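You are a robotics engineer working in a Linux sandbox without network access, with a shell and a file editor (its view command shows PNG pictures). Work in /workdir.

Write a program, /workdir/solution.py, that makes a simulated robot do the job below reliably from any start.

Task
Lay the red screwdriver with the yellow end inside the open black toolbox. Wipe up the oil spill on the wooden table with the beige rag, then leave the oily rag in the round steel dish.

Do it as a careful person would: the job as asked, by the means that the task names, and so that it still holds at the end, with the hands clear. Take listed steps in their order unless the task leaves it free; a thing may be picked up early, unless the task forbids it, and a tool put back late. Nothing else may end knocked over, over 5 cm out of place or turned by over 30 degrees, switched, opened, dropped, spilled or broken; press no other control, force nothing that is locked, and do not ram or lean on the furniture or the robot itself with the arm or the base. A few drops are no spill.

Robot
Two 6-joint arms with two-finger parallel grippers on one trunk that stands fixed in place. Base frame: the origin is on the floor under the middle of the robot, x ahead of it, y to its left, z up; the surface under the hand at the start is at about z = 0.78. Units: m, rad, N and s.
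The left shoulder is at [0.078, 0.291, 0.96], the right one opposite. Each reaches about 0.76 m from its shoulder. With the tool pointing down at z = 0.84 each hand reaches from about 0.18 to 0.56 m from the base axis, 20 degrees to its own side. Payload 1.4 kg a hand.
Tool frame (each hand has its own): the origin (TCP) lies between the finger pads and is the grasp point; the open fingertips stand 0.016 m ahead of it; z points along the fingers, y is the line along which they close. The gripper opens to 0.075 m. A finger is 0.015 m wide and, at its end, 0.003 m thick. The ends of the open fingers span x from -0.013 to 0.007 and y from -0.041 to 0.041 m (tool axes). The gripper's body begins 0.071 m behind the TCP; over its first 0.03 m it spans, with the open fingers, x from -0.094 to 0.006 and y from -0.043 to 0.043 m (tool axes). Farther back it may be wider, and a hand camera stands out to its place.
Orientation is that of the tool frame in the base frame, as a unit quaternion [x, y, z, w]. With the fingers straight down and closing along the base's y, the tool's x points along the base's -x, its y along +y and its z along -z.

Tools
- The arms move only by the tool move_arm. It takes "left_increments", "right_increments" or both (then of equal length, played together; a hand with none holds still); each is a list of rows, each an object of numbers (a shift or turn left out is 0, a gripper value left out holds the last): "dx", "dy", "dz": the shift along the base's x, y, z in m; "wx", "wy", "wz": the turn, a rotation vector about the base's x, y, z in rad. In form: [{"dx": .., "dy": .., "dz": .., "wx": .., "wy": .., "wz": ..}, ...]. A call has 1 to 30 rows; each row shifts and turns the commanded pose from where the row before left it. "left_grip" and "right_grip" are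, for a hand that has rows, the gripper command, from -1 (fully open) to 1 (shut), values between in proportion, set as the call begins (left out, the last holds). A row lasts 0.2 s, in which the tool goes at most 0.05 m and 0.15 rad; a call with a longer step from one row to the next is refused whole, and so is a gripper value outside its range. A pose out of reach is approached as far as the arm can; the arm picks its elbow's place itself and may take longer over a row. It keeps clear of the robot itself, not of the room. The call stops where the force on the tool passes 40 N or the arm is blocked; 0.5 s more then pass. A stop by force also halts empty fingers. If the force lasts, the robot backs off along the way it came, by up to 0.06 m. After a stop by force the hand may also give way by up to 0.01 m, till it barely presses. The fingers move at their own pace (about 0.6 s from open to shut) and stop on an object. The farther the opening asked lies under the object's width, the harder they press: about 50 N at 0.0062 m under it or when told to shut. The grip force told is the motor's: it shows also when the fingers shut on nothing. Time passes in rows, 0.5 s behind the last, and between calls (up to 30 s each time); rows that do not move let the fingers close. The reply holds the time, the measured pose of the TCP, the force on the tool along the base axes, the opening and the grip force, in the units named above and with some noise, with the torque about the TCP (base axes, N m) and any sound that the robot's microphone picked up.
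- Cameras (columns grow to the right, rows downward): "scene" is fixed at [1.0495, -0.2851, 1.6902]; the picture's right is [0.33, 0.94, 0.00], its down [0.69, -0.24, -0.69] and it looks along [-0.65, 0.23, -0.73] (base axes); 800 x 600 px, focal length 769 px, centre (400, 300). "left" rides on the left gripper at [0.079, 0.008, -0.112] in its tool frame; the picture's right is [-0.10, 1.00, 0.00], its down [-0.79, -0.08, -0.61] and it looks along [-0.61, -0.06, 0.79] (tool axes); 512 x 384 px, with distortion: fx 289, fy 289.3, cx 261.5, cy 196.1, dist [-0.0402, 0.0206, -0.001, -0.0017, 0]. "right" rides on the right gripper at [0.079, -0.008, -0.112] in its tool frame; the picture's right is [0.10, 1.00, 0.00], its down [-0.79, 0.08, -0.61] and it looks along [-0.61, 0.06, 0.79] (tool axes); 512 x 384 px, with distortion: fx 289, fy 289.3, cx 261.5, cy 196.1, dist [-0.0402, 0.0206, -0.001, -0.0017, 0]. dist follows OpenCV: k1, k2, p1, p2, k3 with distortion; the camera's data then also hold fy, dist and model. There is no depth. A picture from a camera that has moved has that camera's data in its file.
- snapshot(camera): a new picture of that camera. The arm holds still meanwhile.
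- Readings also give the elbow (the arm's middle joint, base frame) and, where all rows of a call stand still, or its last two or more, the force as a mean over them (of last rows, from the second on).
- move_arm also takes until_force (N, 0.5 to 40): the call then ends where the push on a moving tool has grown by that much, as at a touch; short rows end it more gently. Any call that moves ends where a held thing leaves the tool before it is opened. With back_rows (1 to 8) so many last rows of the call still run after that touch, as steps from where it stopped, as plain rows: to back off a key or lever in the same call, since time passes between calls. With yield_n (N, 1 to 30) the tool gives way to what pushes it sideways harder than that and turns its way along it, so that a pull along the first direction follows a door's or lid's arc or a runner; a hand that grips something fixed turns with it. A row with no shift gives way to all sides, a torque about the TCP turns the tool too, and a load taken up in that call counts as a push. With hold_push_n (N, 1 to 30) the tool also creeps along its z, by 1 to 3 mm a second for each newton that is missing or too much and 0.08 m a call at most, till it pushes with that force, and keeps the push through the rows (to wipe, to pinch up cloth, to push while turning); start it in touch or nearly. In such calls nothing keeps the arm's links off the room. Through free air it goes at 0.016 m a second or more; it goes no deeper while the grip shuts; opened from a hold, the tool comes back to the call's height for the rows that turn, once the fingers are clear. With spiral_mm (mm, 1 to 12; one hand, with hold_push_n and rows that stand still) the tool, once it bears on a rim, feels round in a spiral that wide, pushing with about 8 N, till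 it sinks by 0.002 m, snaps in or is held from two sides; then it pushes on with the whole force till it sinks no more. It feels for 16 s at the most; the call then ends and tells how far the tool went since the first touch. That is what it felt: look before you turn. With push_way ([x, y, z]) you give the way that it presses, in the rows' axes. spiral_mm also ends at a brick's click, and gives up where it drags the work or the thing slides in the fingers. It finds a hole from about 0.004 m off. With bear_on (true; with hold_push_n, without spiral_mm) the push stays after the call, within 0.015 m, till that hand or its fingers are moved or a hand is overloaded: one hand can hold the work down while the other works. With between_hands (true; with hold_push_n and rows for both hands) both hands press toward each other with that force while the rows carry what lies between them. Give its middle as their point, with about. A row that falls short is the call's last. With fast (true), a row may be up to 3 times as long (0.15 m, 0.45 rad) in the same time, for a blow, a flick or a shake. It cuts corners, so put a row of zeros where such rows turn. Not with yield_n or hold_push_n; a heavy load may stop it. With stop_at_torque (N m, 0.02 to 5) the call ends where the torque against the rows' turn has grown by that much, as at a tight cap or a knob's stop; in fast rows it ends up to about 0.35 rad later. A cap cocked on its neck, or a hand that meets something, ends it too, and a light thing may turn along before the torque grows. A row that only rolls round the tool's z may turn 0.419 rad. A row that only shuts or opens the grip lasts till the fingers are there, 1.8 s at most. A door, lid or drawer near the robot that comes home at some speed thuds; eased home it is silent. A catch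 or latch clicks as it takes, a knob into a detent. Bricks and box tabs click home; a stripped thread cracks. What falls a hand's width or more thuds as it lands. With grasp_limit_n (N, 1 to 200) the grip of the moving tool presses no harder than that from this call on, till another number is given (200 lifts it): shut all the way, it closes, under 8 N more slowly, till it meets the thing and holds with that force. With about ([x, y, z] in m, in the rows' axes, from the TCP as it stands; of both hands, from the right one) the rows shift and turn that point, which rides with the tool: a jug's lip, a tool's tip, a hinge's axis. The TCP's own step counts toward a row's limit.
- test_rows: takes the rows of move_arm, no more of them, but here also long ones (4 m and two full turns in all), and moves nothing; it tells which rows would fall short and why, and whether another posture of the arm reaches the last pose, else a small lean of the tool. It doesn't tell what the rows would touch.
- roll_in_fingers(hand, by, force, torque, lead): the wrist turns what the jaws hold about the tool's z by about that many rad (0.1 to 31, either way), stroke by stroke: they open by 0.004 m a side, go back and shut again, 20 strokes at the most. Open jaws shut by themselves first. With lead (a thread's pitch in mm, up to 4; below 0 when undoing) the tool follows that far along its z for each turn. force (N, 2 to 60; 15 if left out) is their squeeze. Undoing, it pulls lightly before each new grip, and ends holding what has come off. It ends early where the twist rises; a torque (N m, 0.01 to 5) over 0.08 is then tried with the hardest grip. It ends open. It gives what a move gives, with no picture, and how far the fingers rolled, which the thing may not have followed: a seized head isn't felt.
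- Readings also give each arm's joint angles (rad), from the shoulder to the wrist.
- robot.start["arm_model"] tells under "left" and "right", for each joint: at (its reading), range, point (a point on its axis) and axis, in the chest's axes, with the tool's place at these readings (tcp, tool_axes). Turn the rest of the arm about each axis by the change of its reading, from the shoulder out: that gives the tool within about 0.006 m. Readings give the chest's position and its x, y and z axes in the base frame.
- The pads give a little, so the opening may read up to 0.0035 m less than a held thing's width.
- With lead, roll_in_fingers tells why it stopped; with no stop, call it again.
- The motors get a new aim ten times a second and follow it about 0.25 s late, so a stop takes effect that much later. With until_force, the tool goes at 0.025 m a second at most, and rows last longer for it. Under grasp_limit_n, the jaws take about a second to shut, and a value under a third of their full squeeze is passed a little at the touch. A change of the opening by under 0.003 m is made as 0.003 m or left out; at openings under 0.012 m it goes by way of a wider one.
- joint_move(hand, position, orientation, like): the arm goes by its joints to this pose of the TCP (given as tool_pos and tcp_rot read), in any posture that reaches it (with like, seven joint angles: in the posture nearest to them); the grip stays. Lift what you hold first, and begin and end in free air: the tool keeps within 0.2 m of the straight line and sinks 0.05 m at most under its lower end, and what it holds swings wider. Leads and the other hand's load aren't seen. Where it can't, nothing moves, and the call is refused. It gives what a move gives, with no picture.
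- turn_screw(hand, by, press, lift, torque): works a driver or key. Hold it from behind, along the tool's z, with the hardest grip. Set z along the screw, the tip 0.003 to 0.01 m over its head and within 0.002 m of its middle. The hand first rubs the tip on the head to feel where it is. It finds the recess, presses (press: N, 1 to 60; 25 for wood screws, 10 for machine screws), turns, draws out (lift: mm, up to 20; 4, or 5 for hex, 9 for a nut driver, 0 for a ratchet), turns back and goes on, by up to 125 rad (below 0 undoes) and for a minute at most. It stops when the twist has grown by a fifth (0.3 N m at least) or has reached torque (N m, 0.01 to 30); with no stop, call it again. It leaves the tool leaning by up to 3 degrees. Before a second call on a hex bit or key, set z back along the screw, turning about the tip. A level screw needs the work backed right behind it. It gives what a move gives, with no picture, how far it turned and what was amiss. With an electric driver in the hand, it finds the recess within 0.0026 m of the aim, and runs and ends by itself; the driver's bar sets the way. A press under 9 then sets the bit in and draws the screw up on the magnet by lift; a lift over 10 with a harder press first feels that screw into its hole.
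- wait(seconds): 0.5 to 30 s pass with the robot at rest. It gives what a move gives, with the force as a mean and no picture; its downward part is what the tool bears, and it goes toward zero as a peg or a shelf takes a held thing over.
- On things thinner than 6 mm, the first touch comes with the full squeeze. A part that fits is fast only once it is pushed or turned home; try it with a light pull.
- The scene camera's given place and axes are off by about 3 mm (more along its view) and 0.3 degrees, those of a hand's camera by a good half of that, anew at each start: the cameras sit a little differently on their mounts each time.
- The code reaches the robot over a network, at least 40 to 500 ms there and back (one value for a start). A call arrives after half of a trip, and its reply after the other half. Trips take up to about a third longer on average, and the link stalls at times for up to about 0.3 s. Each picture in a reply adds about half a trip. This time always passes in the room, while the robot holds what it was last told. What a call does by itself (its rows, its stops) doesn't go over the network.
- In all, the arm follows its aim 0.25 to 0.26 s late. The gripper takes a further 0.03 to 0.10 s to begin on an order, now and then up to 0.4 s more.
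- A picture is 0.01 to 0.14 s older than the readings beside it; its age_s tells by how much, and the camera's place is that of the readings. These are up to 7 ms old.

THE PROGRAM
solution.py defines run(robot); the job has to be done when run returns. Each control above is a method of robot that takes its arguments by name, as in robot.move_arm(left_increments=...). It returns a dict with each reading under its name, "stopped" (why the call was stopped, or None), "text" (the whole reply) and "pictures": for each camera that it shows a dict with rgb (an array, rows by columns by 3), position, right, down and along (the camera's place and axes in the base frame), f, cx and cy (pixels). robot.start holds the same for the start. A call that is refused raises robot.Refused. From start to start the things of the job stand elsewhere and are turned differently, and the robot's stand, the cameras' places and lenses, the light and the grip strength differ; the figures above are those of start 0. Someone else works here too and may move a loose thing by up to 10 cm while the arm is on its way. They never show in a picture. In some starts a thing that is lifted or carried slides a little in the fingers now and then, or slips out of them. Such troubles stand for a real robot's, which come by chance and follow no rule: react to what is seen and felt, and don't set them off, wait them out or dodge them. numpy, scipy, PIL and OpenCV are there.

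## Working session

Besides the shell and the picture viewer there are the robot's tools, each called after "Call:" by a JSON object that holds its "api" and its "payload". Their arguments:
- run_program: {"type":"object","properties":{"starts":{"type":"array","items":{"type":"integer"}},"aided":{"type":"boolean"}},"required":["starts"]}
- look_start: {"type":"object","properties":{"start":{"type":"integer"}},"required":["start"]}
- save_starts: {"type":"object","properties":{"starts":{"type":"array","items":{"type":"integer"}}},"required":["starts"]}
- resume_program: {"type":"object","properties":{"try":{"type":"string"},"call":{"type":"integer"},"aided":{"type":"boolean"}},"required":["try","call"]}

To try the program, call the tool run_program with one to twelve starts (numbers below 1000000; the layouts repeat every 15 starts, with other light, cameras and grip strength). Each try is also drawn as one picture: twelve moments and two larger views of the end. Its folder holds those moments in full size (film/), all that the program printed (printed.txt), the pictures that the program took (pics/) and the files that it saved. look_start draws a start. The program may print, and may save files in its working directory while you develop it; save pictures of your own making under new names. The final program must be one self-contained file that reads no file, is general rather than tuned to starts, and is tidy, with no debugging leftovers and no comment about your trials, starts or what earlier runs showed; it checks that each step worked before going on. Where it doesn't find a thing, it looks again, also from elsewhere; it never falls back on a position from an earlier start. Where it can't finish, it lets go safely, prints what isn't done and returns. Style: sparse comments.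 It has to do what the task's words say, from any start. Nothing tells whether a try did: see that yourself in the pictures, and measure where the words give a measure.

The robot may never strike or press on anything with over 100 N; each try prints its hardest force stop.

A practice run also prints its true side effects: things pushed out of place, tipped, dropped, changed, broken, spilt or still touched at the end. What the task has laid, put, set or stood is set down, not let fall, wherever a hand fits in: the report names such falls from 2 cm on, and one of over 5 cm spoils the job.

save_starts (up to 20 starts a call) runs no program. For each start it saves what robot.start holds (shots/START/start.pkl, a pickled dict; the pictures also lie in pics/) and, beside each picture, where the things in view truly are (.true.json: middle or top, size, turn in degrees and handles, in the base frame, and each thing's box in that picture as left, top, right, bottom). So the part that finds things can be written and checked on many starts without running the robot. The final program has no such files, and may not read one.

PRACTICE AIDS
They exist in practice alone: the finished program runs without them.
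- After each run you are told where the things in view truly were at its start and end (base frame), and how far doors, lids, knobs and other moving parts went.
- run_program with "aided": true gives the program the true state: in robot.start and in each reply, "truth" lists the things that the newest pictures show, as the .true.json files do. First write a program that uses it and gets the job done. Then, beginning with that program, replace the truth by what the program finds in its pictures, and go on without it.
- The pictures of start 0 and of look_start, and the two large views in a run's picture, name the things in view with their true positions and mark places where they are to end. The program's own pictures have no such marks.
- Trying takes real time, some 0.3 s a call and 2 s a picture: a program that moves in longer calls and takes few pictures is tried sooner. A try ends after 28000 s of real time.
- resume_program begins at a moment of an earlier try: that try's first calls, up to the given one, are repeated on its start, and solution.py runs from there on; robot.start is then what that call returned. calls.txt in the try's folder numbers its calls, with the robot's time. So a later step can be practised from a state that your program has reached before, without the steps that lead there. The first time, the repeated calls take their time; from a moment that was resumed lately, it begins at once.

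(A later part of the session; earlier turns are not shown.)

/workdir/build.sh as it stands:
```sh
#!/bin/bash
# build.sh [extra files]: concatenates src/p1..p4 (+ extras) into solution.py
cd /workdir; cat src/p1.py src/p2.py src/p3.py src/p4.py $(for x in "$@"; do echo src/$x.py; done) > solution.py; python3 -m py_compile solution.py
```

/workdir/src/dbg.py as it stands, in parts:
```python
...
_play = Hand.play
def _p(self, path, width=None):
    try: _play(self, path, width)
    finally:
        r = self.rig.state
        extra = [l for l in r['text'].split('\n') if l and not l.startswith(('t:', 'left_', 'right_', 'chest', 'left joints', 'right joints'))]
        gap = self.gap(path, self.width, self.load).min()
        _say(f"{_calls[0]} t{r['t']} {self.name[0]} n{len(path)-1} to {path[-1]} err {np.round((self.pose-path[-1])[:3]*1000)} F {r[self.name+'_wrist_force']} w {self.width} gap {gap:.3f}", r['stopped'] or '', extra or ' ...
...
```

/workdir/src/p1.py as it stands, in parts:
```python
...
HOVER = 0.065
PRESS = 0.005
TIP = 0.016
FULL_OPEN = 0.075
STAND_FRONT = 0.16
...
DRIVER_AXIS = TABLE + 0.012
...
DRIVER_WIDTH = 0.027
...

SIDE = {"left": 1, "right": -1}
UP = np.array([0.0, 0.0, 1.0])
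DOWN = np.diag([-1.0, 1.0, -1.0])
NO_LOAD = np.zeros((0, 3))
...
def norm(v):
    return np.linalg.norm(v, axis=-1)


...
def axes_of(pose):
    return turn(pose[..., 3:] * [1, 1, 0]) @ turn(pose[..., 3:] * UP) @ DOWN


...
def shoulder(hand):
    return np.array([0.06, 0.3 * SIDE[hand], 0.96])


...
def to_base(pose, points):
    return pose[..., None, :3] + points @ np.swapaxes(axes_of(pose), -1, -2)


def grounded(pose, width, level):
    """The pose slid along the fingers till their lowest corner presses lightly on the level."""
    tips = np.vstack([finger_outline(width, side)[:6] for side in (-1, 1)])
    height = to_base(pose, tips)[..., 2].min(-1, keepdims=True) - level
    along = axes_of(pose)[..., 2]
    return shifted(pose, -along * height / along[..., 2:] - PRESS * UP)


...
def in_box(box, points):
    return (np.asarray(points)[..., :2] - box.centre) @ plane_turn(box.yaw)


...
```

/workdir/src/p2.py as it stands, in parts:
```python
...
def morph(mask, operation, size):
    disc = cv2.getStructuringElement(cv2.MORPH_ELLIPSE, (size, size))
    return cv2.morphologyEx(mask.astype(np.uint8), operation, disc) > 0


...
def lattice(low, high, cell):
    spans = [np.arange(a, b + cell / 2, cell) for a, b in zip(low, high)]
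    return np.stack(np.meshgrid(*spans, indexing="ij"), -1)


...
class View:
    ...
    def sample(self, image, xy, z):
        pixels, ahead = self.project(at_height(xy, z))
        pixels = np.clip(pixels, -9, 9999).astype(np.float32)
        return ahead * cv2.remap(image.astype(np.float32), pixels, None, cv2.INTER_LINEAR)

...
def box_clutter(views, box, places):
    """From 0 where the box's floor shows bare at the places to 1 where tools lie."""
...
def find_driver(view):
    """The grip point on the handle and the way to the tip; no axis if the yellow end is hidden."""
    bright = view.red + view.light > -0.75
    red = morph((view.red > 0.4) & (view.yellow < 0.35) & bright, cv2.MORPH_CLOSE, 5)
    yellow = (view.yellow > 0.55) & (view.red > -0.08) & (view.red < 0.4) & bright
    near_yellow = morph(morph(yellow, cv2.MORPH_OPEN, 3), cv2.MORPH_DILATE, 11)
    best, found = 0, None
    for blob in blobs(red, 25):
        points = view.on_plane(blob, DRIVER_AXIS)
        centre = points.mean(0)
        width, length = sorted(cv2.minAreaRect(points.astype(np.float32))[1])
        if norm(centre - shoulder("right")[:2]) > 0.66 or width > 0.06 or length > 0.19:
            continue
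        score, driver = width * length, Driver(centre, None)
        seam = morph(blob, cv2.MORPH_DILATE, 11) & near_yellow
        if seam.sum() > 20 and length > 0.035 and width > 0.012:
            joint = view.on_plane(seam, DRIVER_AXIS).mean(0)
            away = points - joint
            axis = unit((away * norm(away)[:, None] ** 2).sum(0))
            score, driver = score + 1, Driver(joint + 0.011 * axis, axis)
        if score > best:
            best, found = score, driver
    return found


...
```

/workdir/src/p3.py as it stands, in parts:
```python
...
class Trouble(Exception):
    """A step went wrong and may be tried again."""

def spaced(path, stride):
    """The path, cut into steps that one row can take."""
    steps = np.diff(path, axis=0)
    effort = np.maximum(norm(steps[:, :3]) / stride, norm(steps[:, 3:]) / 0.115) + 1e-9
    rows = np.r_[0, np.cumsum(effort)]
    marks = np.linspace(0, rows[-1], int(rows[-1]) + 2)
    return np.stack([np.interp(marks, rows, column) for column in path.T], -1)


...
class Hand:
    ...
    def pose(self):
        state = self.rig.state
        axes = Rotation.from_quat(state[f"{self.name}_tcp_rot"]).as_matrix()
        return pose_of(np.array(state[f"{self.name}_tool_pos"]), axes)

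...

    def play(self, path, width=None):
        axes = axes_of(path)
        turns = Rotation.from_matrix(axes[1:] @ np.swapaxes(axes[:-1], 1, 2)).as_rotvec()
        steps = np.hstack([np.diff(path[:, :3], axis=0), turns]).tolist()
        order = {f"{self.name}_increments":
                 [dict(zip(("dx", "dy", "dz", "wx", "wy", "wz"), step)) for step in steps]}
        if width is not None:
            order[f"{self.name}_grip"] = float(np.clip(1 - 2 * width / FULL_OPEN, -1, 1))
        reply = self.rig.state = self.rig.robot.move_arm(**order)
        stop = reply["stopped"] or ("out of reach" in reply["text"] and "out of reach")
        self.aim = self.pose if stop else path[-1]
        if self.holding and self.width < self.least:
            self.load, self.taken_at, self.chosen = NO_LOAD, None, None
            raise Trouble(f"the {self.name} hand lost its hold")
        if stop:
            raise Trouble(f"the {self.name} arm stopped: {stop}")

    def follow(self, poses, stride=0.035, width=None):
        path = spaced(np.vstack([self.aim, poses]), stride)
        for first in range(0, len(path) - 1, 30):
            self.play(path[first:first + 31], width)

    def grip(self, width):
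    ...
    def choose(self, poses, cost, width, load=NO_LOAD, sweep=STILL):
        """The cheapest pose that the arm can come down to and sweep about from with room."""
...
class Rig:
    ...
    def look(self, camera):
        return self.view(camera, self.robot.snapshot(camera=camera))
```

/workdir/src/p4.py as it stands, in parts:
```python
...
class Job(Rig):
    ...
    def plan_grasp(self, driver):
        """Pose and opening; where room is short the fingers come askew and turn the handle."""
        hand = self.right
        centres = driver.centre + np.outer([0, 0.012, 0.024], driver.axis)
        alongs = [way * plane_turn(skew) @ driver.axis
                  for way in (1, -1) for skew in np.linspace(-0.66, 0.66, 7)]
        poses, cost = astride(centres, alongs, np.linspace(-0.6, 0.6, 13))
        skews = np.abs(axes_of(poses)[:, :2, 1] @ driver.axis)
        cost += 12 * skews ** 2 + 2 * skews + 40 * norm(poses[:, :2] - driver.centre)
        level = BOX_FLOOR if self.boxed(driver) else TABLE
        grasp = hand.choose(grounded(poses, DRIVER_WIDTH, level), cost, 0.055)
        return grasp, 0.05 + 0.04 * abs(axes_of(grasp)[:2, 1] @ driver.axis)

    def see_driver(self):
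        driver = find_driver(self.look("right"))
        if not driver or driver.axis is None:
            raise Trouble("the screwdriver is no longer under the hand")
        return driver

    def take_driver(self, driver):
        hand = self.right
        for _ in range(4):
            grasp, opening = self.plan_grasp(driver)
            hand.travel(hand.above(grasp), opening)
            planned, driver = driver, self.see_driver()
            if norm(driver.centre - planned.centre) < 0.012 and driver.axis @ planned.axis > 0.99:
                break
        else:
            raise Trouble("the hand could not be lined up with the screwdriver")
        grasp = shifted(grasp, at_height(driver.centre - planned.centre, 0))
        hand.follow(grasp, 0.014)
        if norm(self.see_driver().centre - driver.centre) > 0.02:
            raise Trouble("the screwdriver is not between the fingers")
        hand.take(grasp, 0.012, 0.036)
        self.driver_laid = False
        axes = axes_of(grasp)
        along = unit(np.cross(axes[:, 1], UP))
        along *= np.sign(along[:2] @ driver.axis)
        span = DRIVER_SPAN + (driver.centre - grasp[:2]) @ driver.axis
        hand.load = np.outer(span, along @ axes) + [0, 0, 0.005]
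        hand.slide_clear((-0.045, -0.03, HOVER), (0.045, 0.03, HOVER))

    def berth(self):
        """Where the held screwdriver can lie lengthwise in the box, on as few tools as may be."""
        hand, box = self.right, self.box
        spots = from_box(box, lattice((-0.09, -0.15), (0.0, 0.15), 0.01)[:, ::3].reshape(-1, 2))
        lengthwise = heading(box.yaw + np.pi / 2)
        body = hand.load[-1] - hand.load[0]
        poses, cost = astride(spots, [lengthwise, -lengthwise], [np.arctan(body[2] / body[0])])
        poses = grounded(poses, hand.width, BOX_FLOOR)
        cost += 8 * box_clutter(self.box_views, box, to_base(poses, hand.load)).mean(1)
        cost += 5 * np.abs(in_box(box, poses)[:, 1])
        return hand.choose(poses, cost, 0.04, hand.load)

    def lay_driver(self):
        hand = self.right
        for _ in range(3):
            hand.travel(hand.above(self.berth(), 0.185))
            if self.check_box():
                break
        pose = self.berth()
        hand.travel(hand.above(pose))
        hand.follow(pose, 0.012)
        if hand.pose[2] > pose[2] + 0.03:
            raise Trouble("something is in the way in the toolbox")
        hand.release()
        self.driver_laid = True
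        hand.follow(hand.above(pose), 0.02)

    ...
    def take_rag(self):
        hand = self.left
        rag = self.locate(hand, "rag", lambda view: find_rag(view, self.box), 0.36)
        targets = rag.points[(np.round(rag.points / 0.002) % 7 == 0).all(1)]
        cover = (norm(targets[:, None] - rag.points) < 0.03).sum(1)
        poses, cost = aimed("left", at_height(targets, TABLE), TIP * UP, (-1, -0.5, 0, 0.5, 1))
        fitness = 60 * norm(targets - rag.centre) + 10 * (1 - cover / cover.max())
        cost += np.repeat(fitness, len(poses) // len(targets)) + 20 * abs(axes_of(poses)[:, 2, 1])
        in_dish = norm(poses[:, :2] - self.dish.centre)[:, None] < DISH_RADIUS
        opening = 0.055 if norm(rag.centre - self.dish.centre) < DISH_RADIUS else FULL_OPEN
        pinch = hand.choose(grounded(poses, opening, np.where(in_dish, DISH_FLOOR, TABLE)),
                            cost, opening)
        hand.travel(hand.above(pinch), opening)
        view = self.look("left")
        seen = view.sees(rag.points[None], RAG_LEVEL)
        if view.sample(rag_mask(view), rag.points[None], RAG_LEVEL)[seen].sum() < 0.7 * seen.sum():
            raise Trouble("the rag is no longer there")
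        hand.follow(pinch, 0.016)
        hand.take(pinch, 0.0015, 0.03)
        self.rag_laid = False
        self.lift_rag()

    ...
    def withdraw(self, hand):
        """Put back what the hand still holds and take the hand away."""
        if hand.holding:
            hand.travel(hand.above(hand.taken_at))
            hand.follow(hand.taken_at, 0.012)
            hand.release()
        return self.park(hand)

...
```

View /workdir/v/a.png

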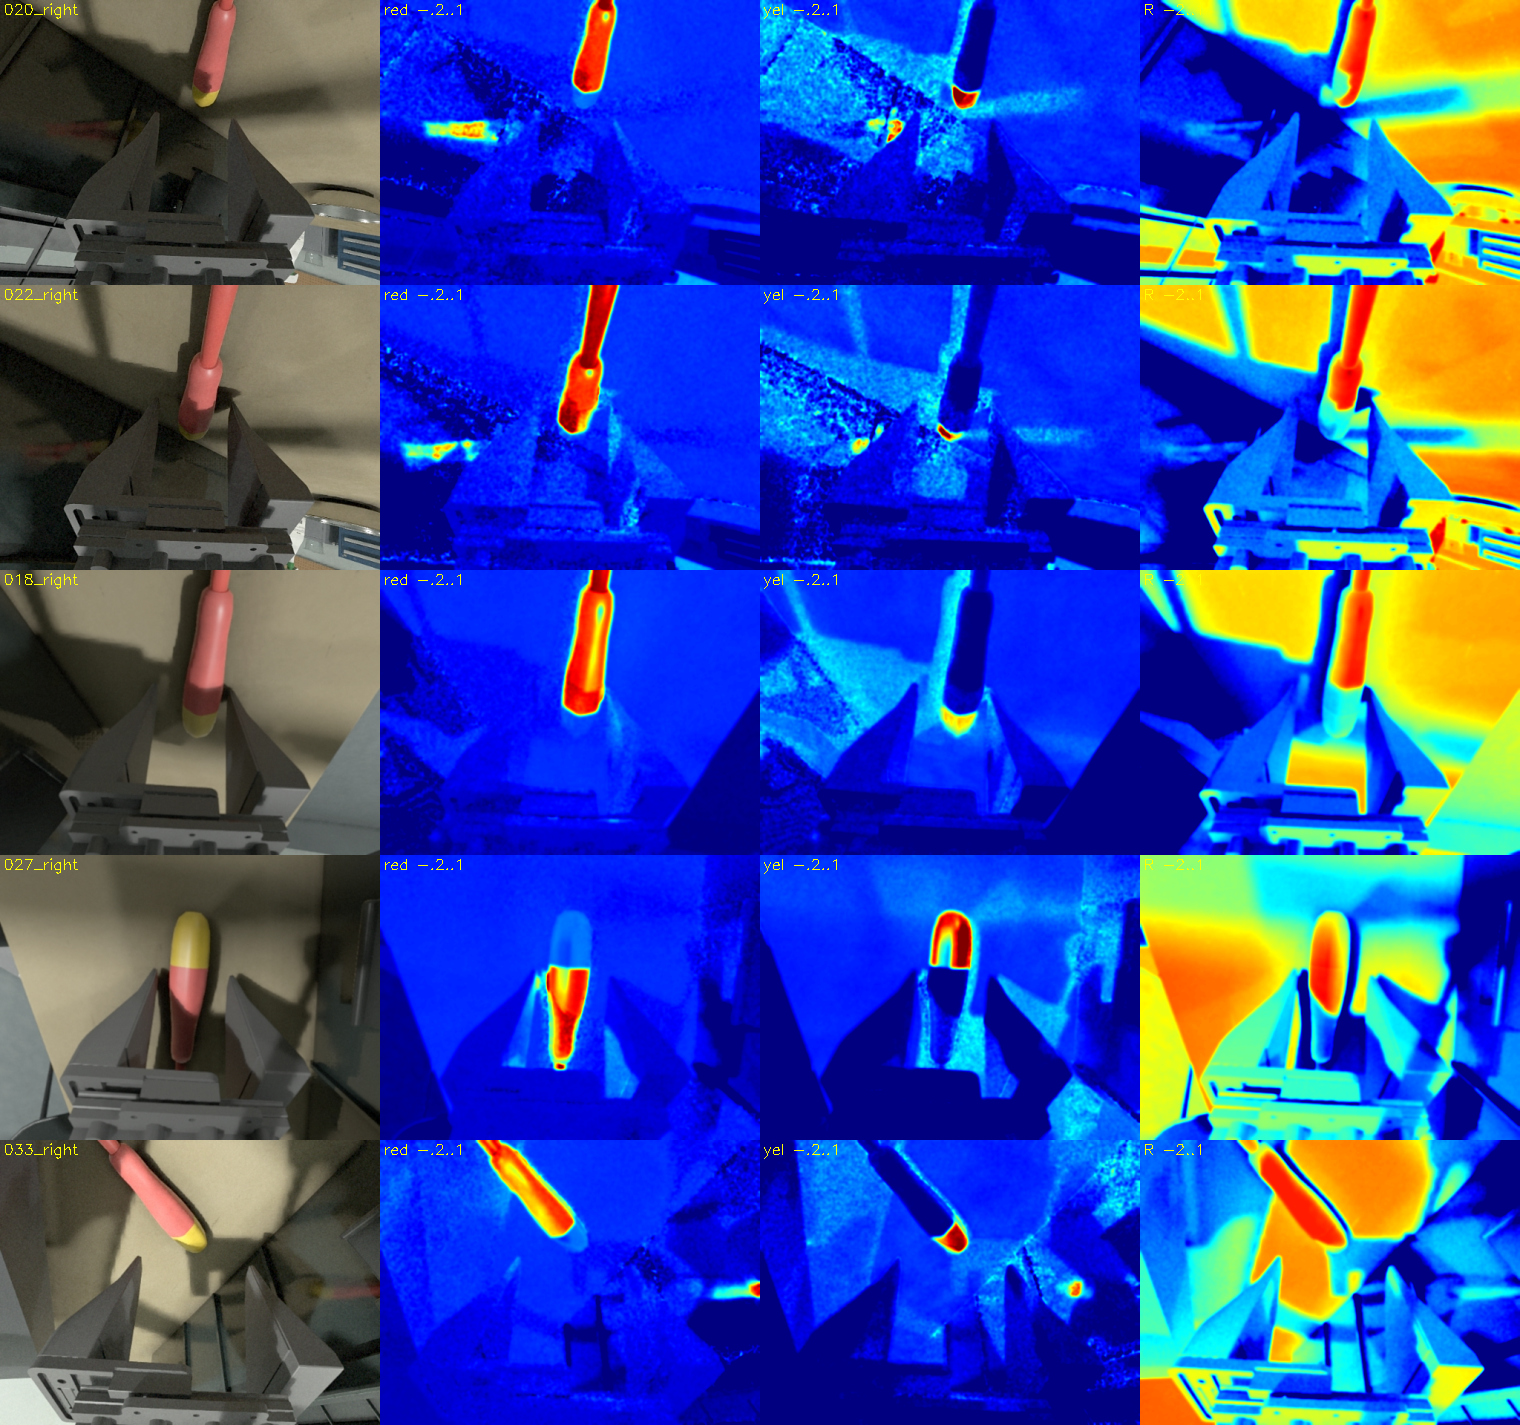

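```bash
cd /workdir && python3 - <<'E'
import re
def sub(f,a,b):
    s=open(f).read(); assert s.count(a)==1,(f,a,s.count(a)); open(f,'w').write(s.replace(a,b))
sub('src/p2.py','''    bright = view.red + view.light > -0.75
    red = morph((view.red > 0.4) & (view.yellow < 0.35) & bright, cv2.MORPH_CLOSE, 5)
    yellow = (view.yellow > 0.55) & (view.red > -0.08) & (view.red < 0.4) & bright
''','''    glow = view.red + view.light
    red = morph((view.red > 0.4) & (view.yellow < 0.35) & (glow > -1.35), cv2.MORPH_CLOSE, 5)
    yellow = (view.yellow > 0.5) & (view.red > -0.08) & (view.red < 0.4) & (glow > -1.35)
''')
sub('src/p2.py','''        if norm(centre - shoulder("right")[:2]) > 0.66 or width > 0.06 or length > 0.19:
            continue
''','''        mirrored = np.percentile(glow[blob], 85) < -0.75
        if mirrored or norm(centre - shoulder("right")[:2]) > 0.66 or width > 0.06 or length > 0.19:
            continue
''')
sub('src/p3.py','''    def play(self, path, width=None):
''','''    def play(self, path, width=None, **order):
''')
sub('src/p3.py','''        order = {f"{self.name}_increments":
                 [dict(zip(("dx", "dy", "dz", "wx", "wy", "wz"), step)) for step in steps]}
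''','''        order[f"{self.name}_increments"] = [dict(zip(ROW_KEYS, step)) for step in steps]
''')
sub('src/p1.py','''SIDE = {"left": 1, "right": -1}
''','''SIDE = {"left": 1, "right": -1}
ROW_KEYS = ("dx", "dy", "dz", "wx", "wy", "wz")
''')
sub('src/p3.py','''    def follow(self, poses, stride=0.035, width=None):
        path = spaced(np.vstack([self.aim, poses]), stride)
        for first in range(0, len(path) - 1, 30):
            self.play(path[first:first + 31], width)
''','''    def follow(self, poses, stride=0.035, **order):
        path = spaced(np.vstack([self.aim, poses]), stride)
        for first in range(0, len(path) - 1, 30):
            self.play(path[first:first + 31], **order)

    def touch_down(self, pose, slack):
        """Lower the hand gently; a touch counts as arrival if it comes near enough to the pose."""
        try:
            self.follow(pose, 0.005, until_force=TOUCH)
        except Stopped:
            pass
        if self.pose[2] > pose[2] + slack:
            raise Trouble(f"something is in the way under the {self.name} hand")
''')
sub('src/p3.py','''            raise Trouble(f"the {self.name} arm stopped: {stop}")''','''            raise Stopped(f"the {self.name} arm stopped: {stop}")''')
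sub('src/p3.py','''def spaced(''','''class Stopped(Trouble):
    """An arm halted short of its goal."""


def spaced(''')
sub('src/p1.py','''PRESS = 0.005
''','''PRESS = 0.005
TOUCH = 18
''')
sub('src/p4.py','''        grasp = hand.choose(grounded(poses, DRIVER_WIDTH, level), cost, 0.055)
        return grasp, 0.05 + 0.04 * abs(axes_of(grasp)[:2, 1] @ driver.axis)''','''        grasp = hand.choose(grounded(poses, DRIVER_WIDTH, level), cost, 0.058)
        return grasp, 0.056 + 0.03 * abs(axes_of(grasp)[:2, 1] @ driver.axis)''')
sub('src/p4.py','''        hand.follow(grasp, 0.014)
        if norm(self.see_driver().centre - driver.centre) > 0.02:
            raise Trouble("the screwdriver is not between the fingers")
''','''        hand.touch_down(grasp, 0.022)
        view = self.look("right")
        between = lattice(grasp[:2] - 0.02, grasp[:2] + 0.02, 0.002)
        if (view.sample(view.red, between, DRIVER_AXIS) > 0.4).mean() < 0.1:
            raise Trouble("the screwdriver is not between the fingers")
''')
sub('src/p4.py','''        hand.follow(pose, 0.012)
        if hand.pose[2] > pose[2] + 0.03:
            raise Trouble("something is in the way in the toolbox")
''','''        hand.touch_down(pose, 0.03)
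''')
sub('src/p4.py','''        hand.follow(pinch, 0.016)
''','''        hand.touch_down(pinch, 0.04)
''')
sub('src/p4.py','''            hand.follow(hand.taken_at, 0.012)
''','''            hand.touch_down(hand.taken_at, HOVER)
''')
sub('src/p4.py','''        cost += 8 * box_clutter(self.box_views, box, to_base(poses, hand.load)).mean(1)
        cost += 5 * np.abs(in_box(box, poses)[:, 1])
''','''        lying = to_base(poses, hand.load)
        cost += 20 * box_clutter(self.box_views, box, lying).mean(1)
        cost += 15 * np.abs(in_box(box, lying.mean(1))[:, 1])
''')
sub('src/dbg.py','''def _p(self, path, width=None):
    try: _play(self, path, width)''','''def _p(self, path, width=None, **k):
    try: _play(self, path, width, **k)''')
sub('src/dbg.py',"'left joints', 'right joints'","'left joints', 'right joints', 'stops so far'")
E
cat > sub.py <<'E'
def sub(f,a,b):
    f='src/'+f+'.py' if '/' not in f and '.' not in f else f
    s=open(f).read(); assert s.count(a)==1,(f,a,s.count(a)); open(f,'w').write(s.replace(a,b))
E
grep -n "def move_arm" -A6 fake.py; sed -n 49,68p runs/013_start13/log.txt | cut -c1-200; grep -n "lay_driver" -A10 runs/013_start12/log.txt | cut -c1-200
```

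```text
12:    def move_arm(s,**k):
13-        h='left' if 'left_increments' in k else 'right';st=s.st=dict(s.st)
14-        p=np.array(st[h+'_tool_pos']);R=Rotation.from_quat(st[h+'_tcp_rot']);P=[]
15-        assert 1<=len(k[h+'_increments'])<=30
16-        for r in k[h+'_increments']:
17-            v=np.array(list(r.values()));assert norm(v[:3])<.05 and norm(v[3:])<.15,v
18-            p=p+v[:3];R=Rotation.from_rotvec(v[3:])*R;P.append(pose_of(p,R.as_matrix()))
== lay_driver
38 t50.4 r n15 to [ 0.593 -0.488  0.983 -0.28  -0.295  1.564] err [-4.  3. -0.] F [-14.5, 3.1, -5.1] w 0.0246 gap 0.033  
      truth insulated flat screwdriver [0.59, -0.535, 0.977] -92.0 5 
      find_box  -> Box(centre=array([ 0.628, -0.34 ]), yaw=np.float64(0.0)) (1.6s)
      refit_near_rim 039_right -> Box(centre=array([ 0.633, -0.34 ]), yaw=np.float64(0.0)) (0.0s)
41 t53.9 r n4 to [ 0.592 -0.488  0.863 -0.22  -0.126  1.564] err [-4.  2.  2.] F [-14.0, 3.2, -1.8] w 0.0246 gap 0.035  
42 t55.7 r n6 to [ 0.592 -0.488  0.798 -0.2   -0.069  1.564] err [ 6. -2. 30.] F [-1.2, 0.2, 7.3] w 0.0246 gap 0.033  
== stow_driver
== lay_driver
43 t57.2 r n4 to [ 0.592 -0.488  0.863 -0.22  -0.126  1.564] err [ -4.   1. -16.] F [-0.1, 0.5, -2.8] w 0.0246 gap 0.033  
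44 t58.8 r n5 to [ 0.602 -0.368  0.983 -0.23  -0.307  1.564] err [  2.   2. -10.] F [4.5, 0.3, -0.1] w 0.0246 gap 0.035  
      truth insulated flat screwdriver [0.606, -0.414, 0.964] -90.0 2 
      find_box  -> Box(centre=array([ 0.628, -0.34 ]), yaw=np.float64(0.0)) (1.6s)
      refit_near_rim 045_right -> Box(centre=array([ 0.633, -0.34 ]), yaw=np.float64(0.0)) (0.0s)
47 t62.3 r n4 to [ 0.602 -0.368  0.863 -0.208 -0.129  1.564] err [-3.  2.  3.] F [-14.7, -0.1, -0.8] w 0.0246 gap 0.045  
48 t64.1 r n6 to [ 0.602 -0.368  0.798 -0.2   -0.069  1.564] err [ 4.  2. 25.] F [1.9, -0.1, 5.2] w 0.0244 gap 0.043  
49 t66.5 r n4 to [ 0.602 -0.368  0.798 -0.2   -0.069  1.564] err [ 4.  3. 26.] F [0.1, -0.5, 0.2] w 0.0405 gap 0.041  
50 t68.0 r n4 to [ 0.602 -0.368  0.863 -0.208 -0.129  1.564] err [  0.   2. -10.] F [12.2, 0.9, -0.7] w 0.0405 gap 0.041  
      truth insulated flat screwdriver [0.601, -0.413, 0.813] -91.0 1 
      find_driver 051_right -> Driver(centre=array([ 0.604, -0.363]), axis=array([ 0.008, -1.   ])) (0.0s)
30:== lay_driver
31-25 t36.8 r n18 to [ 0.45  -0.413  0.983 -0.3    0.     1.571] err [-3.  4. -2.] F [1.2, -0.5, 0.4] w 0.0245 gap 0.027  
32-      truth insulated flat screwdriver [0.446, -0.455, 0.98] -91.0 21 
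33-      find_box  -> Box(centre=array([ 0.48 , -0.296]), yaw=np.float64(0.0)) (1.7s)
34-      refit_near_rim 026_right -> Box(centre=array([ 0.48 , -0.296]), yaw=np.float64(0.0)) (0.0s)
35-28 t40.7 r n4 to [ 0.45  -0.413  0.863 -0.3    0.     1.571] err [0. 2. 5.] F [0.7, 1.4, 1.4] w 0.0245 gap 0.053  
36-29 t42.6 r n6 to [ 0.45  -0.413  0.798 -0.3    0.     1.571] err [ 7. -3. 25.] F [-0.8, 1.7, 11.1] w 0.0245 gap 0.046  
37-30 t44.3 r n4 to [ 0.45  -0.413  0.798 -0.3    0.     1.571] err [ 4. -1.  9.] F [1.2, 1.1, 1.4] w 0.0395 gap 0.044  
38-31 t45.8 r n4 to [ 0.45  -0.413  0.863 -0.3    0.     1.571] err [-5.  1. -7.] F [-0.2, 0.3, -2.4] w 0.0395 gap 0.044  
39-      truth insulated flat screwdriver [0.459, -0.461, 0.818] -82.0 1 
40-      find_driver 032_right -> Driver(centre=array([ 0.455, -0.414]), axis=array([ 0.144, -0.99 ])) (0.0s)
```

```bash
cd /workdir && ./build.sh dbg && timeout 500 python3 fake.py 0 13 2>&1 | tail
```

```text
Traceback (most recent call last):
  File "/workdir/fake.py", line 60, in <module>
    T0=dict(T);R=Fake(i%15,T);t=time.time();run(R);g=lambda n:getattr(R,n,np.zeros(6))
                                            ~~~^^^
  File "<string>", line 1076, in run
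  File "<string>", line 1066, in work
  File "<string>", line 1049, in persist
  File "<string>", line 928, in stow_driver
  File "<string>", line 885, in take_driver
AttributeError: 'FV' object has no attribute 'red'
```

Call:
{"api": "run_program", "payload": {"starts": [0,13,12,5], "aided": true}}

```text
start 0: the program ran to its end; ended at 134 s after 66 calls; force stops 0; side effects: none; picture: runs/014_start0/film.png
truly, at the start (base frame, m): insulated flat screwdriver middle [0.287, -0.15, 0.792], turned 51.0 degrees; toolbox top [0.53, -0.44, 0.784], turned -180.0 degrees; rag middle [0.621, 0.144, 0.793], its own corners [[0.597, 0.082, 0.781], [0.498, 0.185, 0.794], [0.596, 0.165, 0.805], [0.755, 0.075, 0.781]], 27% lying open; parts dish top [0.274, 0.105, 0.794], turned 152.0 degrees; front-end toolbox latch middle [0.38, -0.235, 0.873], turned to 165.0 degrees (shut 0.0, open 165.0); steel parts dish middle [0.274, 0.105, 0.801], turned 152.0 degrees; small adjustable wrench jaw middle [0.461, -0.169, 0.791], slid to 0.0107 (shut 0.0, open 0.023); small adjustable wrench worm middle [0.457, -0.187, 0.79], turned to 1161.3 degrees (shut 0.0, open 2555.0); small adjustable wrench middle [0.452, -0.249, 0.79], turned 90.0 degrees; large ratchet middle [0.49, -0.234, 0.798], turned -90.0 degrees; short extension bar middle [0.53, -0.215, 0.792], turned -90.0 degrees; teal flat screwdriver middle [0.556, -0.264, 0.792], turned -97.0 degrees; large ratchet lever middle [0.503, -0.319, 0.803], turned to 25.0 degrees (shut -25.0, open 25.0); brown cross-head screwdriver middle [0.59, -0.265, 0.796], turned -90.0 degrees; small ratchet middle [0.624, -0.243, 0.795], turned -90.0 degrees; toolbox middle [0.526, -0.44, 0.855], turned -180.0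 degrees
truly, at the end (base frame, m): insulated flat screwdriver middle [0.459, -0.444, 0.796], turned 85.0 degrees; toolbox top [0.53, -0.44, 0.784], turned -180.0 degrees; rag middle [0.261, 0.11, 0.815], its own corners [[0.257, 0.131, 0.795], [0.182, 0.154, 0.815], [0.262, 0.137, 0.849], [0.314, 0.059, 0.795]], 12% lying open; parts dish top [0.274, 0.105, 0.794], turned 152.0 degrees; front-end toolbox latch middle [0.38, -0.235, 0.873], turned to 165.0 degrees (shut 0.0, open 165.0); small adjustable wrench middle [0.452, -0.249, 0.79], turned 90.0 degrees; small adjustable wrench worm middle [0.457, -0.187, 0.79], turned to 1161.3 degrees (shut 0.0, open 2555.0); large ratchet lever middle [0.503, -0.319, 0.803], turned to 25.0 degrees (shut -25.0, open 25.0); large ratchet middle [0.49, -0.234, 0.798], turned -90.0 degrees; steel parts dish middle [0.274, 0.105, 0.801], turned 152.0 degrees; small adjustable wrench jaw middle [0.461, -0.169, 0.791], slid to 0.0107 (shut 0.0, open 0.023); toolbox middle [0.526, -0.44, 0.855], turned -180.0 degrees; short extension bar middle [0.53, -0.215, 0.792], turned -90.0 degrees; teal flat screwdriver middle [0.556, -0.264, 0.792], turned -97.0 degrees; large adjustable wrench middle [0.519, -0.479, 0.794], turned -94.0 degrees; brown cross-head screwdriver middle [0.59, -0.265, 0.796], turned -90.0 degrees
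truly, parts that move: front-end toolbox latch turns from 0 (shut) to 165 (open) degrees: 165 at the start, 165 to 165 on the way, 165 at the end; small adjustable wrench jaw slides from 0 (shut) to 23 (open) mm: 10.7 at the start, 10.7 to 10.7 on the way, 10.7 at the end; small adjustable wrench worm turns from 0 (shut) to 2555 (open) degrees: 1161.3 at the start, 1161.3 to 1161.3 on the way, 1161.3 at the end; large ratchet lever turns from -25 (shut) to 25 (open) degrees: 25 at the start, 25 to 25 on the way, 25 at the end; large adjustable wrench worm turns from 0 (shut) to 2555 (open) degrees: 1858.1 at the start, 1858.1 to 1858.1 on the way, 1858.1 at the end; large adjustable wrench jaw slides from 0 (shut) to 44 (open) mm: 32 at the start, 32 to 32 on the way, 32 at the end; toolbox lid turns from 0 (shut) to 112 (open) degrees: 112 at the start, 112 to 112 on the way, 112 at the end; medium adjustable wrench worm turns from 0 (shut) to 2555 (open) degrees: 1509.7 at the start, 1509.7 to 1509.7 on the way, 1509.7 at the end
calls 66 cpu 11

start 13: the program ran to its end; ended at 113 s after 66 calls; force stops 0; side effects: none; picture: runs/014_start13/film.png
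truly, at the start (base frame, m): insulated flat screwdriver middle [0.39, -0.181, 0.792], turned -102.0 degrees; toolbox top [0.63, -0.34, 0.784], turned -180.0 degrees; rag middle [0.721, 0.243, 0.793], its own corners [[0.697, 0.182, 0.781], [0.598, 0.285, 0.794], [0.696, 0.265, 0.805], [0.855, 0.174, 0.781]], 27% lying open; parts dish top [0.422, 0.244, 0.794], turned 136.0 degrees; steel parts dish middle [0.422, 0.244, 0.801], turned 136.0 degrees; chair-end toolbox latch middle [0.48, -0.545, 0.873], turned to 165.0 degrees (shut 0.0, open 165.0); large adjustable wrench jaw middle [0.579, -0.524, 0.796], slid to 0.032 (shut 0.0, open 0.044); front-end toolbox latch middle [0.48, -0.135, 0.873], turned to 165.0 degrees (shut 0.0, open 165.0); large adjustable wrench worm middle [0.601, -0.496, 0.796], turned to 1858.1 degrees (shut 0.0, open 2555.0); large adjustable wrench middle [0.618, -0.38, 0.794], turned -94.0 degrees; toolbox middle [0.626, -0.34, 0.855], turned -180.0 degrees
truly, at the end (base frame, m): insulated flat screwdriver middle [0.56, -0.358, 0.796], turned -92.0 degrees; toolbox top [0.63, -0.34, 0.784], turned -180.0 degrees; rag middle [0.411, 0.24, 0.816], its own corners [[0.409, 0.271, 0.795], [0.411, 0.311, 0.817], [0.408, 0.243, 0.836], [0.446, 0.188, 0.814]], 12% lying open; parts dish top [0.422, 0.244, 0.794], turned 136.0 degrees; steel parts dish middle [0.422, 0.244, 0.801], turned 136.0 degrees; front-end toolbox latch middle [0.48, -0.135, 0.873], turned to 165.0 degrees (shut 0.0, open 165.0); small adjustable wrench middle [0.552, -0.15, 0.79], turned 90.0 degrees; toolbox middle [0.626, -0.34, 0.855], turned -180.0 degrees; large adjustable wrench middle [0.618, -0.38, 0.794], turned -94.0 degrees; large ratchet middle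 [0.59, -0.134, 0.798], turned -90.0 degrees; large adjustable wrench jaw middle [0.579, -0.524, 0.796], slid to 0.032 (shut 0.0, open 0.044); large adjustable wrench worm middle [0.601, -0.496, 0.796], turned to 1858.1 degrees (shut 0.0, open 2555.0)
truly, parts that move: chair-end toolbox latch turns from 0 (shut) to 165 (open) degrees: 165 at the start, 165 to 165 on the way, 165 at the end; large adjustable wrench jaw slides from 0 (shut) to 44 (open) mm: 32 at the start, 32 to 32 on the way, 32 at the end; front-end toolbox latch turns from 0 (shut) to 165 (open) degrees: 165 at the start, 165 to 165 on the way, 165 at the end; large adjustable wrench worm turns from 0 (shut) to 2555 (open) degrees: 1858.1 at the start, 1858.1 to 1858.1 on the way, 1858.1 at the end; medium adjustable wrench worm turns from 0 (shut) to 2555 (open) degrees: 1509.7 at the start, 1509.7 to 1509.7 on the way, 1509.7 at the end; medium adjustable wrench jaw slides from 0 (shut) to 35 (open) mm: 20.8 at the start, 20.8 to 20.8 on the way, 20.8 at the end; toolbox lid turns from 0 (shut) to 112 (open) degrees: 112 at the start, 112 to 112 on the way, 112 at the end; small adjustable wrench worm turns from 0 (shut) to 2555 (open) degrees: 1161.3 at the start, 1161.3 to 1161.3 on the way, 1161.3 at the end
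calls 66 cpu 11

start 12: the program ran to its end; ended at 130 s after 72 calls; force stops 0; side effects: none; picture: runs/014_start12/film.png
truly, at the start (base frame, m): insulated flat screwdriver middle [0.184, 0.014, 0.792], turned -107.0 degrees; toolbox top [0.48, -0.29, 0.784], turned -180.0 degrees; rag middle [0.571, 0.293, 0.793], its own corners [[0.547, 0.232, 0.781], [0.448, 0.335, 0.794], [0.546, 0.315, 0.805], [0.705, 0.224, 0.781]], 27% lying open; parts dish top [0.234, 0.235, 0.794], turned -115.0 degrees; steel parts dish middle [0.234, 0.235, 0.801], turned -115.0 degrees; chair-end toolbox latch middle [0.33, -0.495, 0.873], turned to 165.0 degrees (shut 0.0, open 165.0); toolbox middle [0.476, -0.29, 0.855], turned -180.0 degrees; large adjustable wrench middle [0.468, -0.33, 0.794], turned -94.0 degrees; front-end toolbox latch middle [0.33, -0.085, 0.873], turned to 165.0 degrees (shut 0.0, open 165.0); large ratchet lever middle [0.453, -0.169, 0.803], turned to 25.0 degrees (shut -25.0, open 25.0); small adjustable wrench middle [0.402, -0.1, 0.79], turned 90.0 degrees; medium adjustable wrench middle [0.551, -0.345, 0.792], turned -93.0 degrees; large ratchet middle [0.44, -0.084, 0.798], turned -90.0 degrees; small adjustable wrench worm middle [0.407, -0.037, 0.79], turned to 1161.3 degrees (shut 0.0, open 2555.0); small adjustable wrench jaw middle [0.411, -0.02, 0.791], slid to 0.0107 (shut 0.0, open 0.023); short extension bar middle [0.48, -0.065, 0.792], turned -90.0 degrees
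truly, at the end (base frame, m): insulated flat screwdriver middle [0.414, -0.302, 0.796], turned -85.0 degrees; toolbox top [0.48, -0.29, 0.784], turned -180.0 degrees; rag middle [0.222, 0.229, 0.817], its own corners [[0.23, 0.195, 0.795], [0.24, 0.258, 0.795], [0.226, 0.289, 0.843], [0.274, 0.245, 0.795]], 11% lying open; steel parts dish middle [0.234, 0.235, 0.801], turned -115.0 degrees; chair-end toolbox latch middle [0.33, -0.495, 0.873], turned to 165.0 degrees (shut 0.0, open 165.0); front-end toolbox latch middle [0.33, -0.085, 0.873], turned to 165.0 degrees (shut 0.0, open 165.0); toolbox middle [0.476, -0.29, 0.855], turned -180.0 degrees; large adjustable wrench middle [0.468, -0.33, 0.794], turned -94.0 degrees; large ratchet lever middle [0.453, -0.169, 0.803], turned to 25.0 degrees (shut -25.0, open 25.0); small adjustable wrench middle [0.402, -0.1, 0.79], turned 90.0 degrees; large ratchet middle [0.44, -0.084, 0.798], turned -90.0 degrees; medium adjustable wrench middle [0.551, -0.345, 0.792], turned -93.0 degrees; small adjustable wrench worm middle [0.407, -0.037, 0.79], turned to 1161.3 degrees (shut 0.0, open 2555.0); medium adjustable wrench worm middle [0.538, -0.438, 0.793], turned to 1509.7 degrees (shut 0.0, open 2555.0); medium adjustable wrench jaw middle [0.526, -0.462, 0.794], slid to 0.0208 (shut 0.0, open 0.035); small adjustable wrench jaw middle [0.411, -0.02, 0.791], slid to 0.0107 (shut 0.0, open 0.023)
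truly, parts that move: chair-end toolbox latch turns from 0 (shut) to 165 (open) degrees: 165 at the start, 165 to 165 on the way, 165 at the end; front-end toolbox latch turns from 0 (shut) to 165 (open) degrees: 165 at the start, 165 to 165 on the way, 165 at the end; large ratchet lever turns from -25 (shut) to 25 (open) degrees: 25 at the start, 25 to 25 on the way, 25 at the end; small adjustable wrench worm turns from 0 (shut) to 2555 (open) degrees: 1161.3 at the start, 1161.3 to 1161.3 on the way, 1161.3 at the end; small adjustable wrench jaw slides from 0 (shut) to 23 (open) mm: 10.7 at the start, 10.7 to 10.7 on the way, 10.7 at the end; medium adjustable wrench jaw slides from 0 (shut) to 35 (open) mm: 20.8 at the start, 20.8 to 20.8 on the way, 20.8 at the end; medium adjustable wrench worm turns from 0 (shut) to 2555 (open) degrees: 1509.7 at the start, 1509.7 to 1509.7 on the way, 1509.7 at the end; large adjustable wrench jaw slides from 0 (shut) to 44 (open) mm: 32 at the start, 32 to 32 on the way, 32 at the end
calls 72 cpu 12

start 5: the program ran to its end; ended at 121 s after 69 calls; force stops 0; side effects: none; picture: runs/014_start5/film.png
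truly, at the start (base frame, m): insulated flat screwdriver middle [0.235, -0.237, 0.792], turned 84.0 degrees; toolbox top [0.53, -0.29, 0.784], turned -180.0 degrees; rag middle [0.621, 0.293, 0.793], its own corners [[0.597, 0.232, 0.781], [0.498, 0.335, 0.794], [0.596, 0.315, 0.805], [0.755, 0.224, 0.781]], 27% lying open; parts dish top [0.349, 0.19, 0.794], turned -2.0 degrees; front-end toolbox latch middle [0.38, -0.085, 0.873], turned to 165.0 degrees (shut 0.0, open 165.0); steel parts dish middle [0.349, 0.19, 0.801], turned -2.0 degrees; small adjustable wrench middle [0.452, -0.1, 0.79], turned 90.0 degrees; small adjustable wrench jaw middle [0.461, -0.02, 0.791], slid to 0.0107 (shut 0.0, open 0.023); large ratchet middle [0.49, -0.084, 0.798], turned -90.0 degrees; short extension bar middle [0.53, -0.065, 0.792], turned -90.0 degrees; teal flat screwdriver middle [0.555, -0.114, 0.792], turned -97.0 degrees; toolbox middle [0.526, -0.29, 0.855], turned -180.0 degrees; brown cross-head screwdriver middle [0.59, -0.115, 0.796], turned -90.0 degrees; small ratchet middle [0.624, -0.093, 0.795], turned -90.0 degrees; large adjustable wrench middle [0.518, -0.33, 0.794], turned -94.0 degrees; chair-end toolbox latch middle [0.38, -0.495, 0.873], turned to 165.0 degrees (shut 0.0, open 165.0)
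truly, at the end (base frame, m): insulated flat screwdriver middle [0.468, -0.311, 0.796], turned 89.0 degrees; toolbox top [0.53, -0.29, 0.784], turned -180.0 degrees; rag middle [0.332, 0.189, 0.817], its own corners [[0.358, 0.148, 0.8], [0.343, 0.174, 0.795], [0.36, 0.273, 0.796], [0.393, 0.162, 0.795]], 12% lying open; parts dish top [0.349, 0.19, 0.794], turned -2.0 degrees; chair-end toolbox latch middle [0.38, -0.495, 0.873], turned to 165.0 degrees (shut 0.0, open 165.0); steel parts dish middle [0.349, 0.19, 0.801], turned -2.0 degrees; front-end toolbox latch middle [0.38, -0.085, 0.873], turned to 165.0 degrees (shut 0.0, open 165.0); toolbox middle [0.526, -0.29, 0.855], turned -180.0 degrees; large adjustable wrench middle [0.518, -0.33, 0.794], turned -94.0 degrees; large adjustable wrench jaw middle [0.479, -0.474, 0.796], slid to 0.032 (shut 0.0, open 0.044); large adjustable wrench worm middle [0.501, -0.446, 0.796], turned to 1858.1 degrees (shut 0.0, open 2555.0); small adjustable wrench middle [0.452, -0.1, 0.79], turned 90.0 degrees; large ratchet middle [0.49, -0.084, 0.798], turned -90.0 degrees; medium adjustable wrench middle [0.601, -0.345, 0.792], turned -93.0 degrees; small adjustable wrench jaw middle [0.461, -0.02, 0.791], slid to 0.0107 (shut 0.0, open 0.023); medium adjustable wrench jaw middle [0.576, -0.462, 0.794], slid to 0.0208 (shut 0.0, open 0.035)
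truly, parts that move: front-end toolbox latch turns from 0 (shut) to 165 (open) degrees: 165 at the start, 165 to 165 on the way, 165 at the end; small adjustable wrench jaw slides from 0 (shut) to 23 (open) mm: 10.7 at the start, 10.7 to 10.7 on the way, 10.7 at the end; chair-end toolbox latch turns from 0 (shut) to 165 (open) degrees: 165 at the start, 165 to 165 on the way, 165 at the end; large adjustable wrench jaw slides from 0 (shut) to 44 (open) mm: 32 at the start, 32 to 32 on the way, 32 at the end; large adjustable wrench worm turns from 0 (shut) to 2555 (open) degrees: 1858.1 at the start, 1858.1 to 1858.1 on the way, 1858.1 at the end; medium adjustable wrench jaw slides from 0 (shut) to 35 (open) mm: 20.8 at the start, 20.8 to 20.8 on the way, 20.8 at the end; medium adjustable wrench worm turns from 0 (shut) to 2555 (open) degrees: 1509.7 at the start, 1509.7 to 1509.7 on the way, 1509.7 at the end; toolbox lid turns from 0 (shut) to 112 (open) degrees: 112 at the start, 112 to 112 on the way, 112 at the end
calls 69 cpu 12
```

```bash
cd /workdir; sed -n '/== clean_up/,$p' runs/014_start0/log.txt | cut -c1-230
```

```text
== clean_up
== locate
      find_dish 030_scene -> Dish(centre=array([0.276, 0.102])) (0.1s)
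31 t56.9 l n7 to [ 0.26   0.117  0.925 -0.014 -0.015 -0.742] err [-2.  2. -1.] F [-2.6, 3.4, -1.1] w 0.075 gap 0.087  
      find_dish 032_left -> Dish(centre=array([0.268, 0.118])) (0.1s)
      find_oil 000_scene -> [Patch([0.499 0.059] 52.1 True)] (0.1s)
      find_oil 003_scene -> [Patch([0.5   0.059] 53.0 True)] (0.1s)
      find_oil 008_scene -> [Patch([0.5   0.059] 52.3 True)] (0.1s)
== take_rag
== locate
      find_rag 033_scene -> Patch([0.643 0.141] 324.8 False) (0.0s)
34 t61.2 l n8 to [ 0.525  0.173  0.978 -0.09  -0.328 -0.267] err [ 1.  0. -1.] F [5.1, -2.6, 3.0] w 0.075 gap 0.088  
      find_rag 035_left -> Patch([0.612 0.156] 251.0 False) (0.0s)
36 t64.0 l n5 to [ 0.609  0.156  0.857 -0.107 -0.406 -0.257] err [-2. -6.  4.] F [1.4, -1.3, 0.5] w 0.075 gap 0.129  
38 t68.2 l n14 to [ 0.609  0.156  0.792 -0.097 -0.368 -0.257] err [ 5. -2. 13.] F [2.3, -0.9, 1.5] w 0.075 gap 0.069  
39 t71.5 l n4 to [ 0.609  0.156  0.792 -0.097 -0.368 -0.257] err [ 6. -4. 16.] F [-1.5, -0.1, 3.2] w 0.0076 gap 0.069  
40 t73.2 l n4 to [ 0.609  0.156  0.857 -0.107 -0.406 -0.257] err [ -2.  -1. -11.] F [-5.7, 1.3, -2.8] w 0.0076 gap 0.069  
41 t74.9 l n4 to [ 0.563  0.168  0.975 -0.107 -0.406 -0.257] err [-0. -2. -2.] F [-8.3, 2.0, -3.3] w 0.0076 gap 0.129  
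      truth rag [0.569, 0.162, 0.927] None None [[0.477, 0.208, 0.9], [0.625, 0.1, 0.869], [0.66, 0.136, 0.912], [0.584, 0.226, 0.928]]
      find_dish 042_scene -> Dish(centre=array([0.276, 0.102])) (0.0s)
== wipe
43 t77.3 l n4 to [ 0.499  0.066  0.942 -0.179 -0.335 -0.489] err [ 2.  2. -3.] F [10.4, -5.7, 2.0] w 0.0076 gap 0.150  
44 t79.6 l n7 to [ 0.499  0.066  0.792 -0.179 -0.335 -0.489] err [ 7. -2. 16.] F [-0.3, 1.0, 4.8] w 0.0076 gap 0.046  
45 t86.5 l n30 to [ 0.517  0.036  0.792 -0.179 -0.335 -0.489] err [  6. -17.  12.] F [6.8, -6.2, 2.0] w 0.0076 gap 0.027  
46 t93.4 l n30 to [ 0.496  0.03   0.792 -0.179 -0.335 -0.489] err [22. -5. 12.] F [5.1, -2.2, 1.6] w 0.0076 gap 0.030  
47 t100.3 l n30 to [ 0.443  0.108  0.792 -0.179 -0.335 -0.489] err [21. -5. 11.] F [7.4, -1.7, 1.4] w 0.0076 gap 0.027  
48 t102.8 l n8 to [ 0.499  0.066  0.792 -0.179 -0.335 -0.489] err [16.  4. 12.] F [8.0, -2.1, 2.1] w 0.0076 gap 0.028  
49 t104.5 l n4 to [ 0.499  0.066  0.857 -0.179 -0.335 -0.489] err [ 2.  6. -8.] F [1.9, 0.6, -2.7] w 0.0076 gap 0.046  
50 t106.3 l n4 to [ 0.499  0.066  0.975 -0.16  -0.3   -0.489] err [-1. -0.  5.] F [-10.6, 5.7, -4.8] w 0.0076 gap 0.101  
51 t108.3 l n5 to [ 0.534  0.225  0.975 -0.04  -0.257 -0.501] err [-1. -2.  3.] F [-11.3, 2.5, -4.6] w 0.0076 gap 0.151  
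      truth rag [0.534, 0.225, 0.925] None None [[0.461, 0.273, 0.896], [0.531, 0.135, 0.864], [0.61, 0.192, 0.893], [0.484, 0.295, 0.907]]
      truth rag [0.535, 0.226, 0.925] None None [[0.464, 0.274, 0.895], [0.529, 0.136, 0.864], [0.612, 0.205, 0.893], [0.486, 0.297, 0.907]]
      find_oil 052_left -> [] (0.1s)
      find_oil 053_scene -> [] (0.1s)
== lay_rag
54 t111.5 l n5 to [ 0.387  0.253  0.975  0.     0.    -0.719] err [ 5.  1. -4.] F [7.2, -0.2, 2.4] w 0.0074 gap 0.169  
      truth rag [0.381, 0.262, 0.919] None None [[0.301, 0.248, 0.843], [0.383, 0.17, 0.844], [0.452, 0.224, 0.872], [0.337, 0.345, 0.916]]
      truth rag [0.382, 0.262, 0.919] None None [[0.302, 0.248, 0.842], [0.392, 0.164, 0.841], [0.453, 0.226, 0.872], [0.338, 0.345, 0.916]]
      find_dish 055_left -> Dish(centre=array([0.264, 0.106])) (0.0s)
57 t115.0 l n5 to [ 0.323  0.118  0.975  0.013  0.015 -0.719] err [-0.  1.  1.] F [-5.0, 4.8, -5.0] w 0.0074 gap 0.137  
      truth rag [0.312, 0.119, 0.923] None None [[0.236, 0.096, 0.846], [0.341, 0.028, 0.849], [0.38, 0.091, 0.876], [0.271, 0.203, 0.918]]
      find_dish 058_scene -> None (0.0s)
59 t122.5 l n30 to [ 0.268  0.118  0.82   0.013  0.015 -0.719] err [-1. -1.  9.] F [0.1, -2.1, 6.4] w 0.0076 gap 0.025  
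60 t124.4 l n4 to [ 0.268  0.118  0.82   0.013  0.015 -0.719] err [-2. -1.  6.] F [-0.5, -0.8, 2.5] w 0.0393 gap 0.021  
61 t126.0 l n4 to [ 0.268  0.118  0.91   0.013  0.015 -0.719] err [-1.  1. -3.] F [1.5, -0.3, -1.9] w 0.0396 gap 0.021  
62 t127.3 l n2 to [ 0.242  0.14   0.952 -0.013 -0.015 -0.719] err [ 4. -3. -3.] F [3.0, -1.2, 0.5] w 0.075 gap 0.074  
      truth rag [0.261, 0.11, 0.815] None None [[0.183, 0.164, 0.83], [0.226, 0.06, 0.821], [0.339, 0.083, 0.825], [0.308, 0.152, 0.803]]
      overhang 063_left -> 0.014726507713884993 (0.0s)
64 t130.3 l n7 to [ 0.467  0.077  0.921 -0.067 -0.123 -0.501] err [-1. -4.  6.] F [-10.4, 5.6, -2.2] w 0.075 gap 0.097  
      find_oil 065_left -> [] (0.1s)
== withdraw
66 t133.8 l n10 to [ 0.27  0.33  1.    0.    0.   -0.4 ] err [ 5. -0.  2.] F [5.2, -0.3, 2.3] w 0.075 gap 0.106  
```

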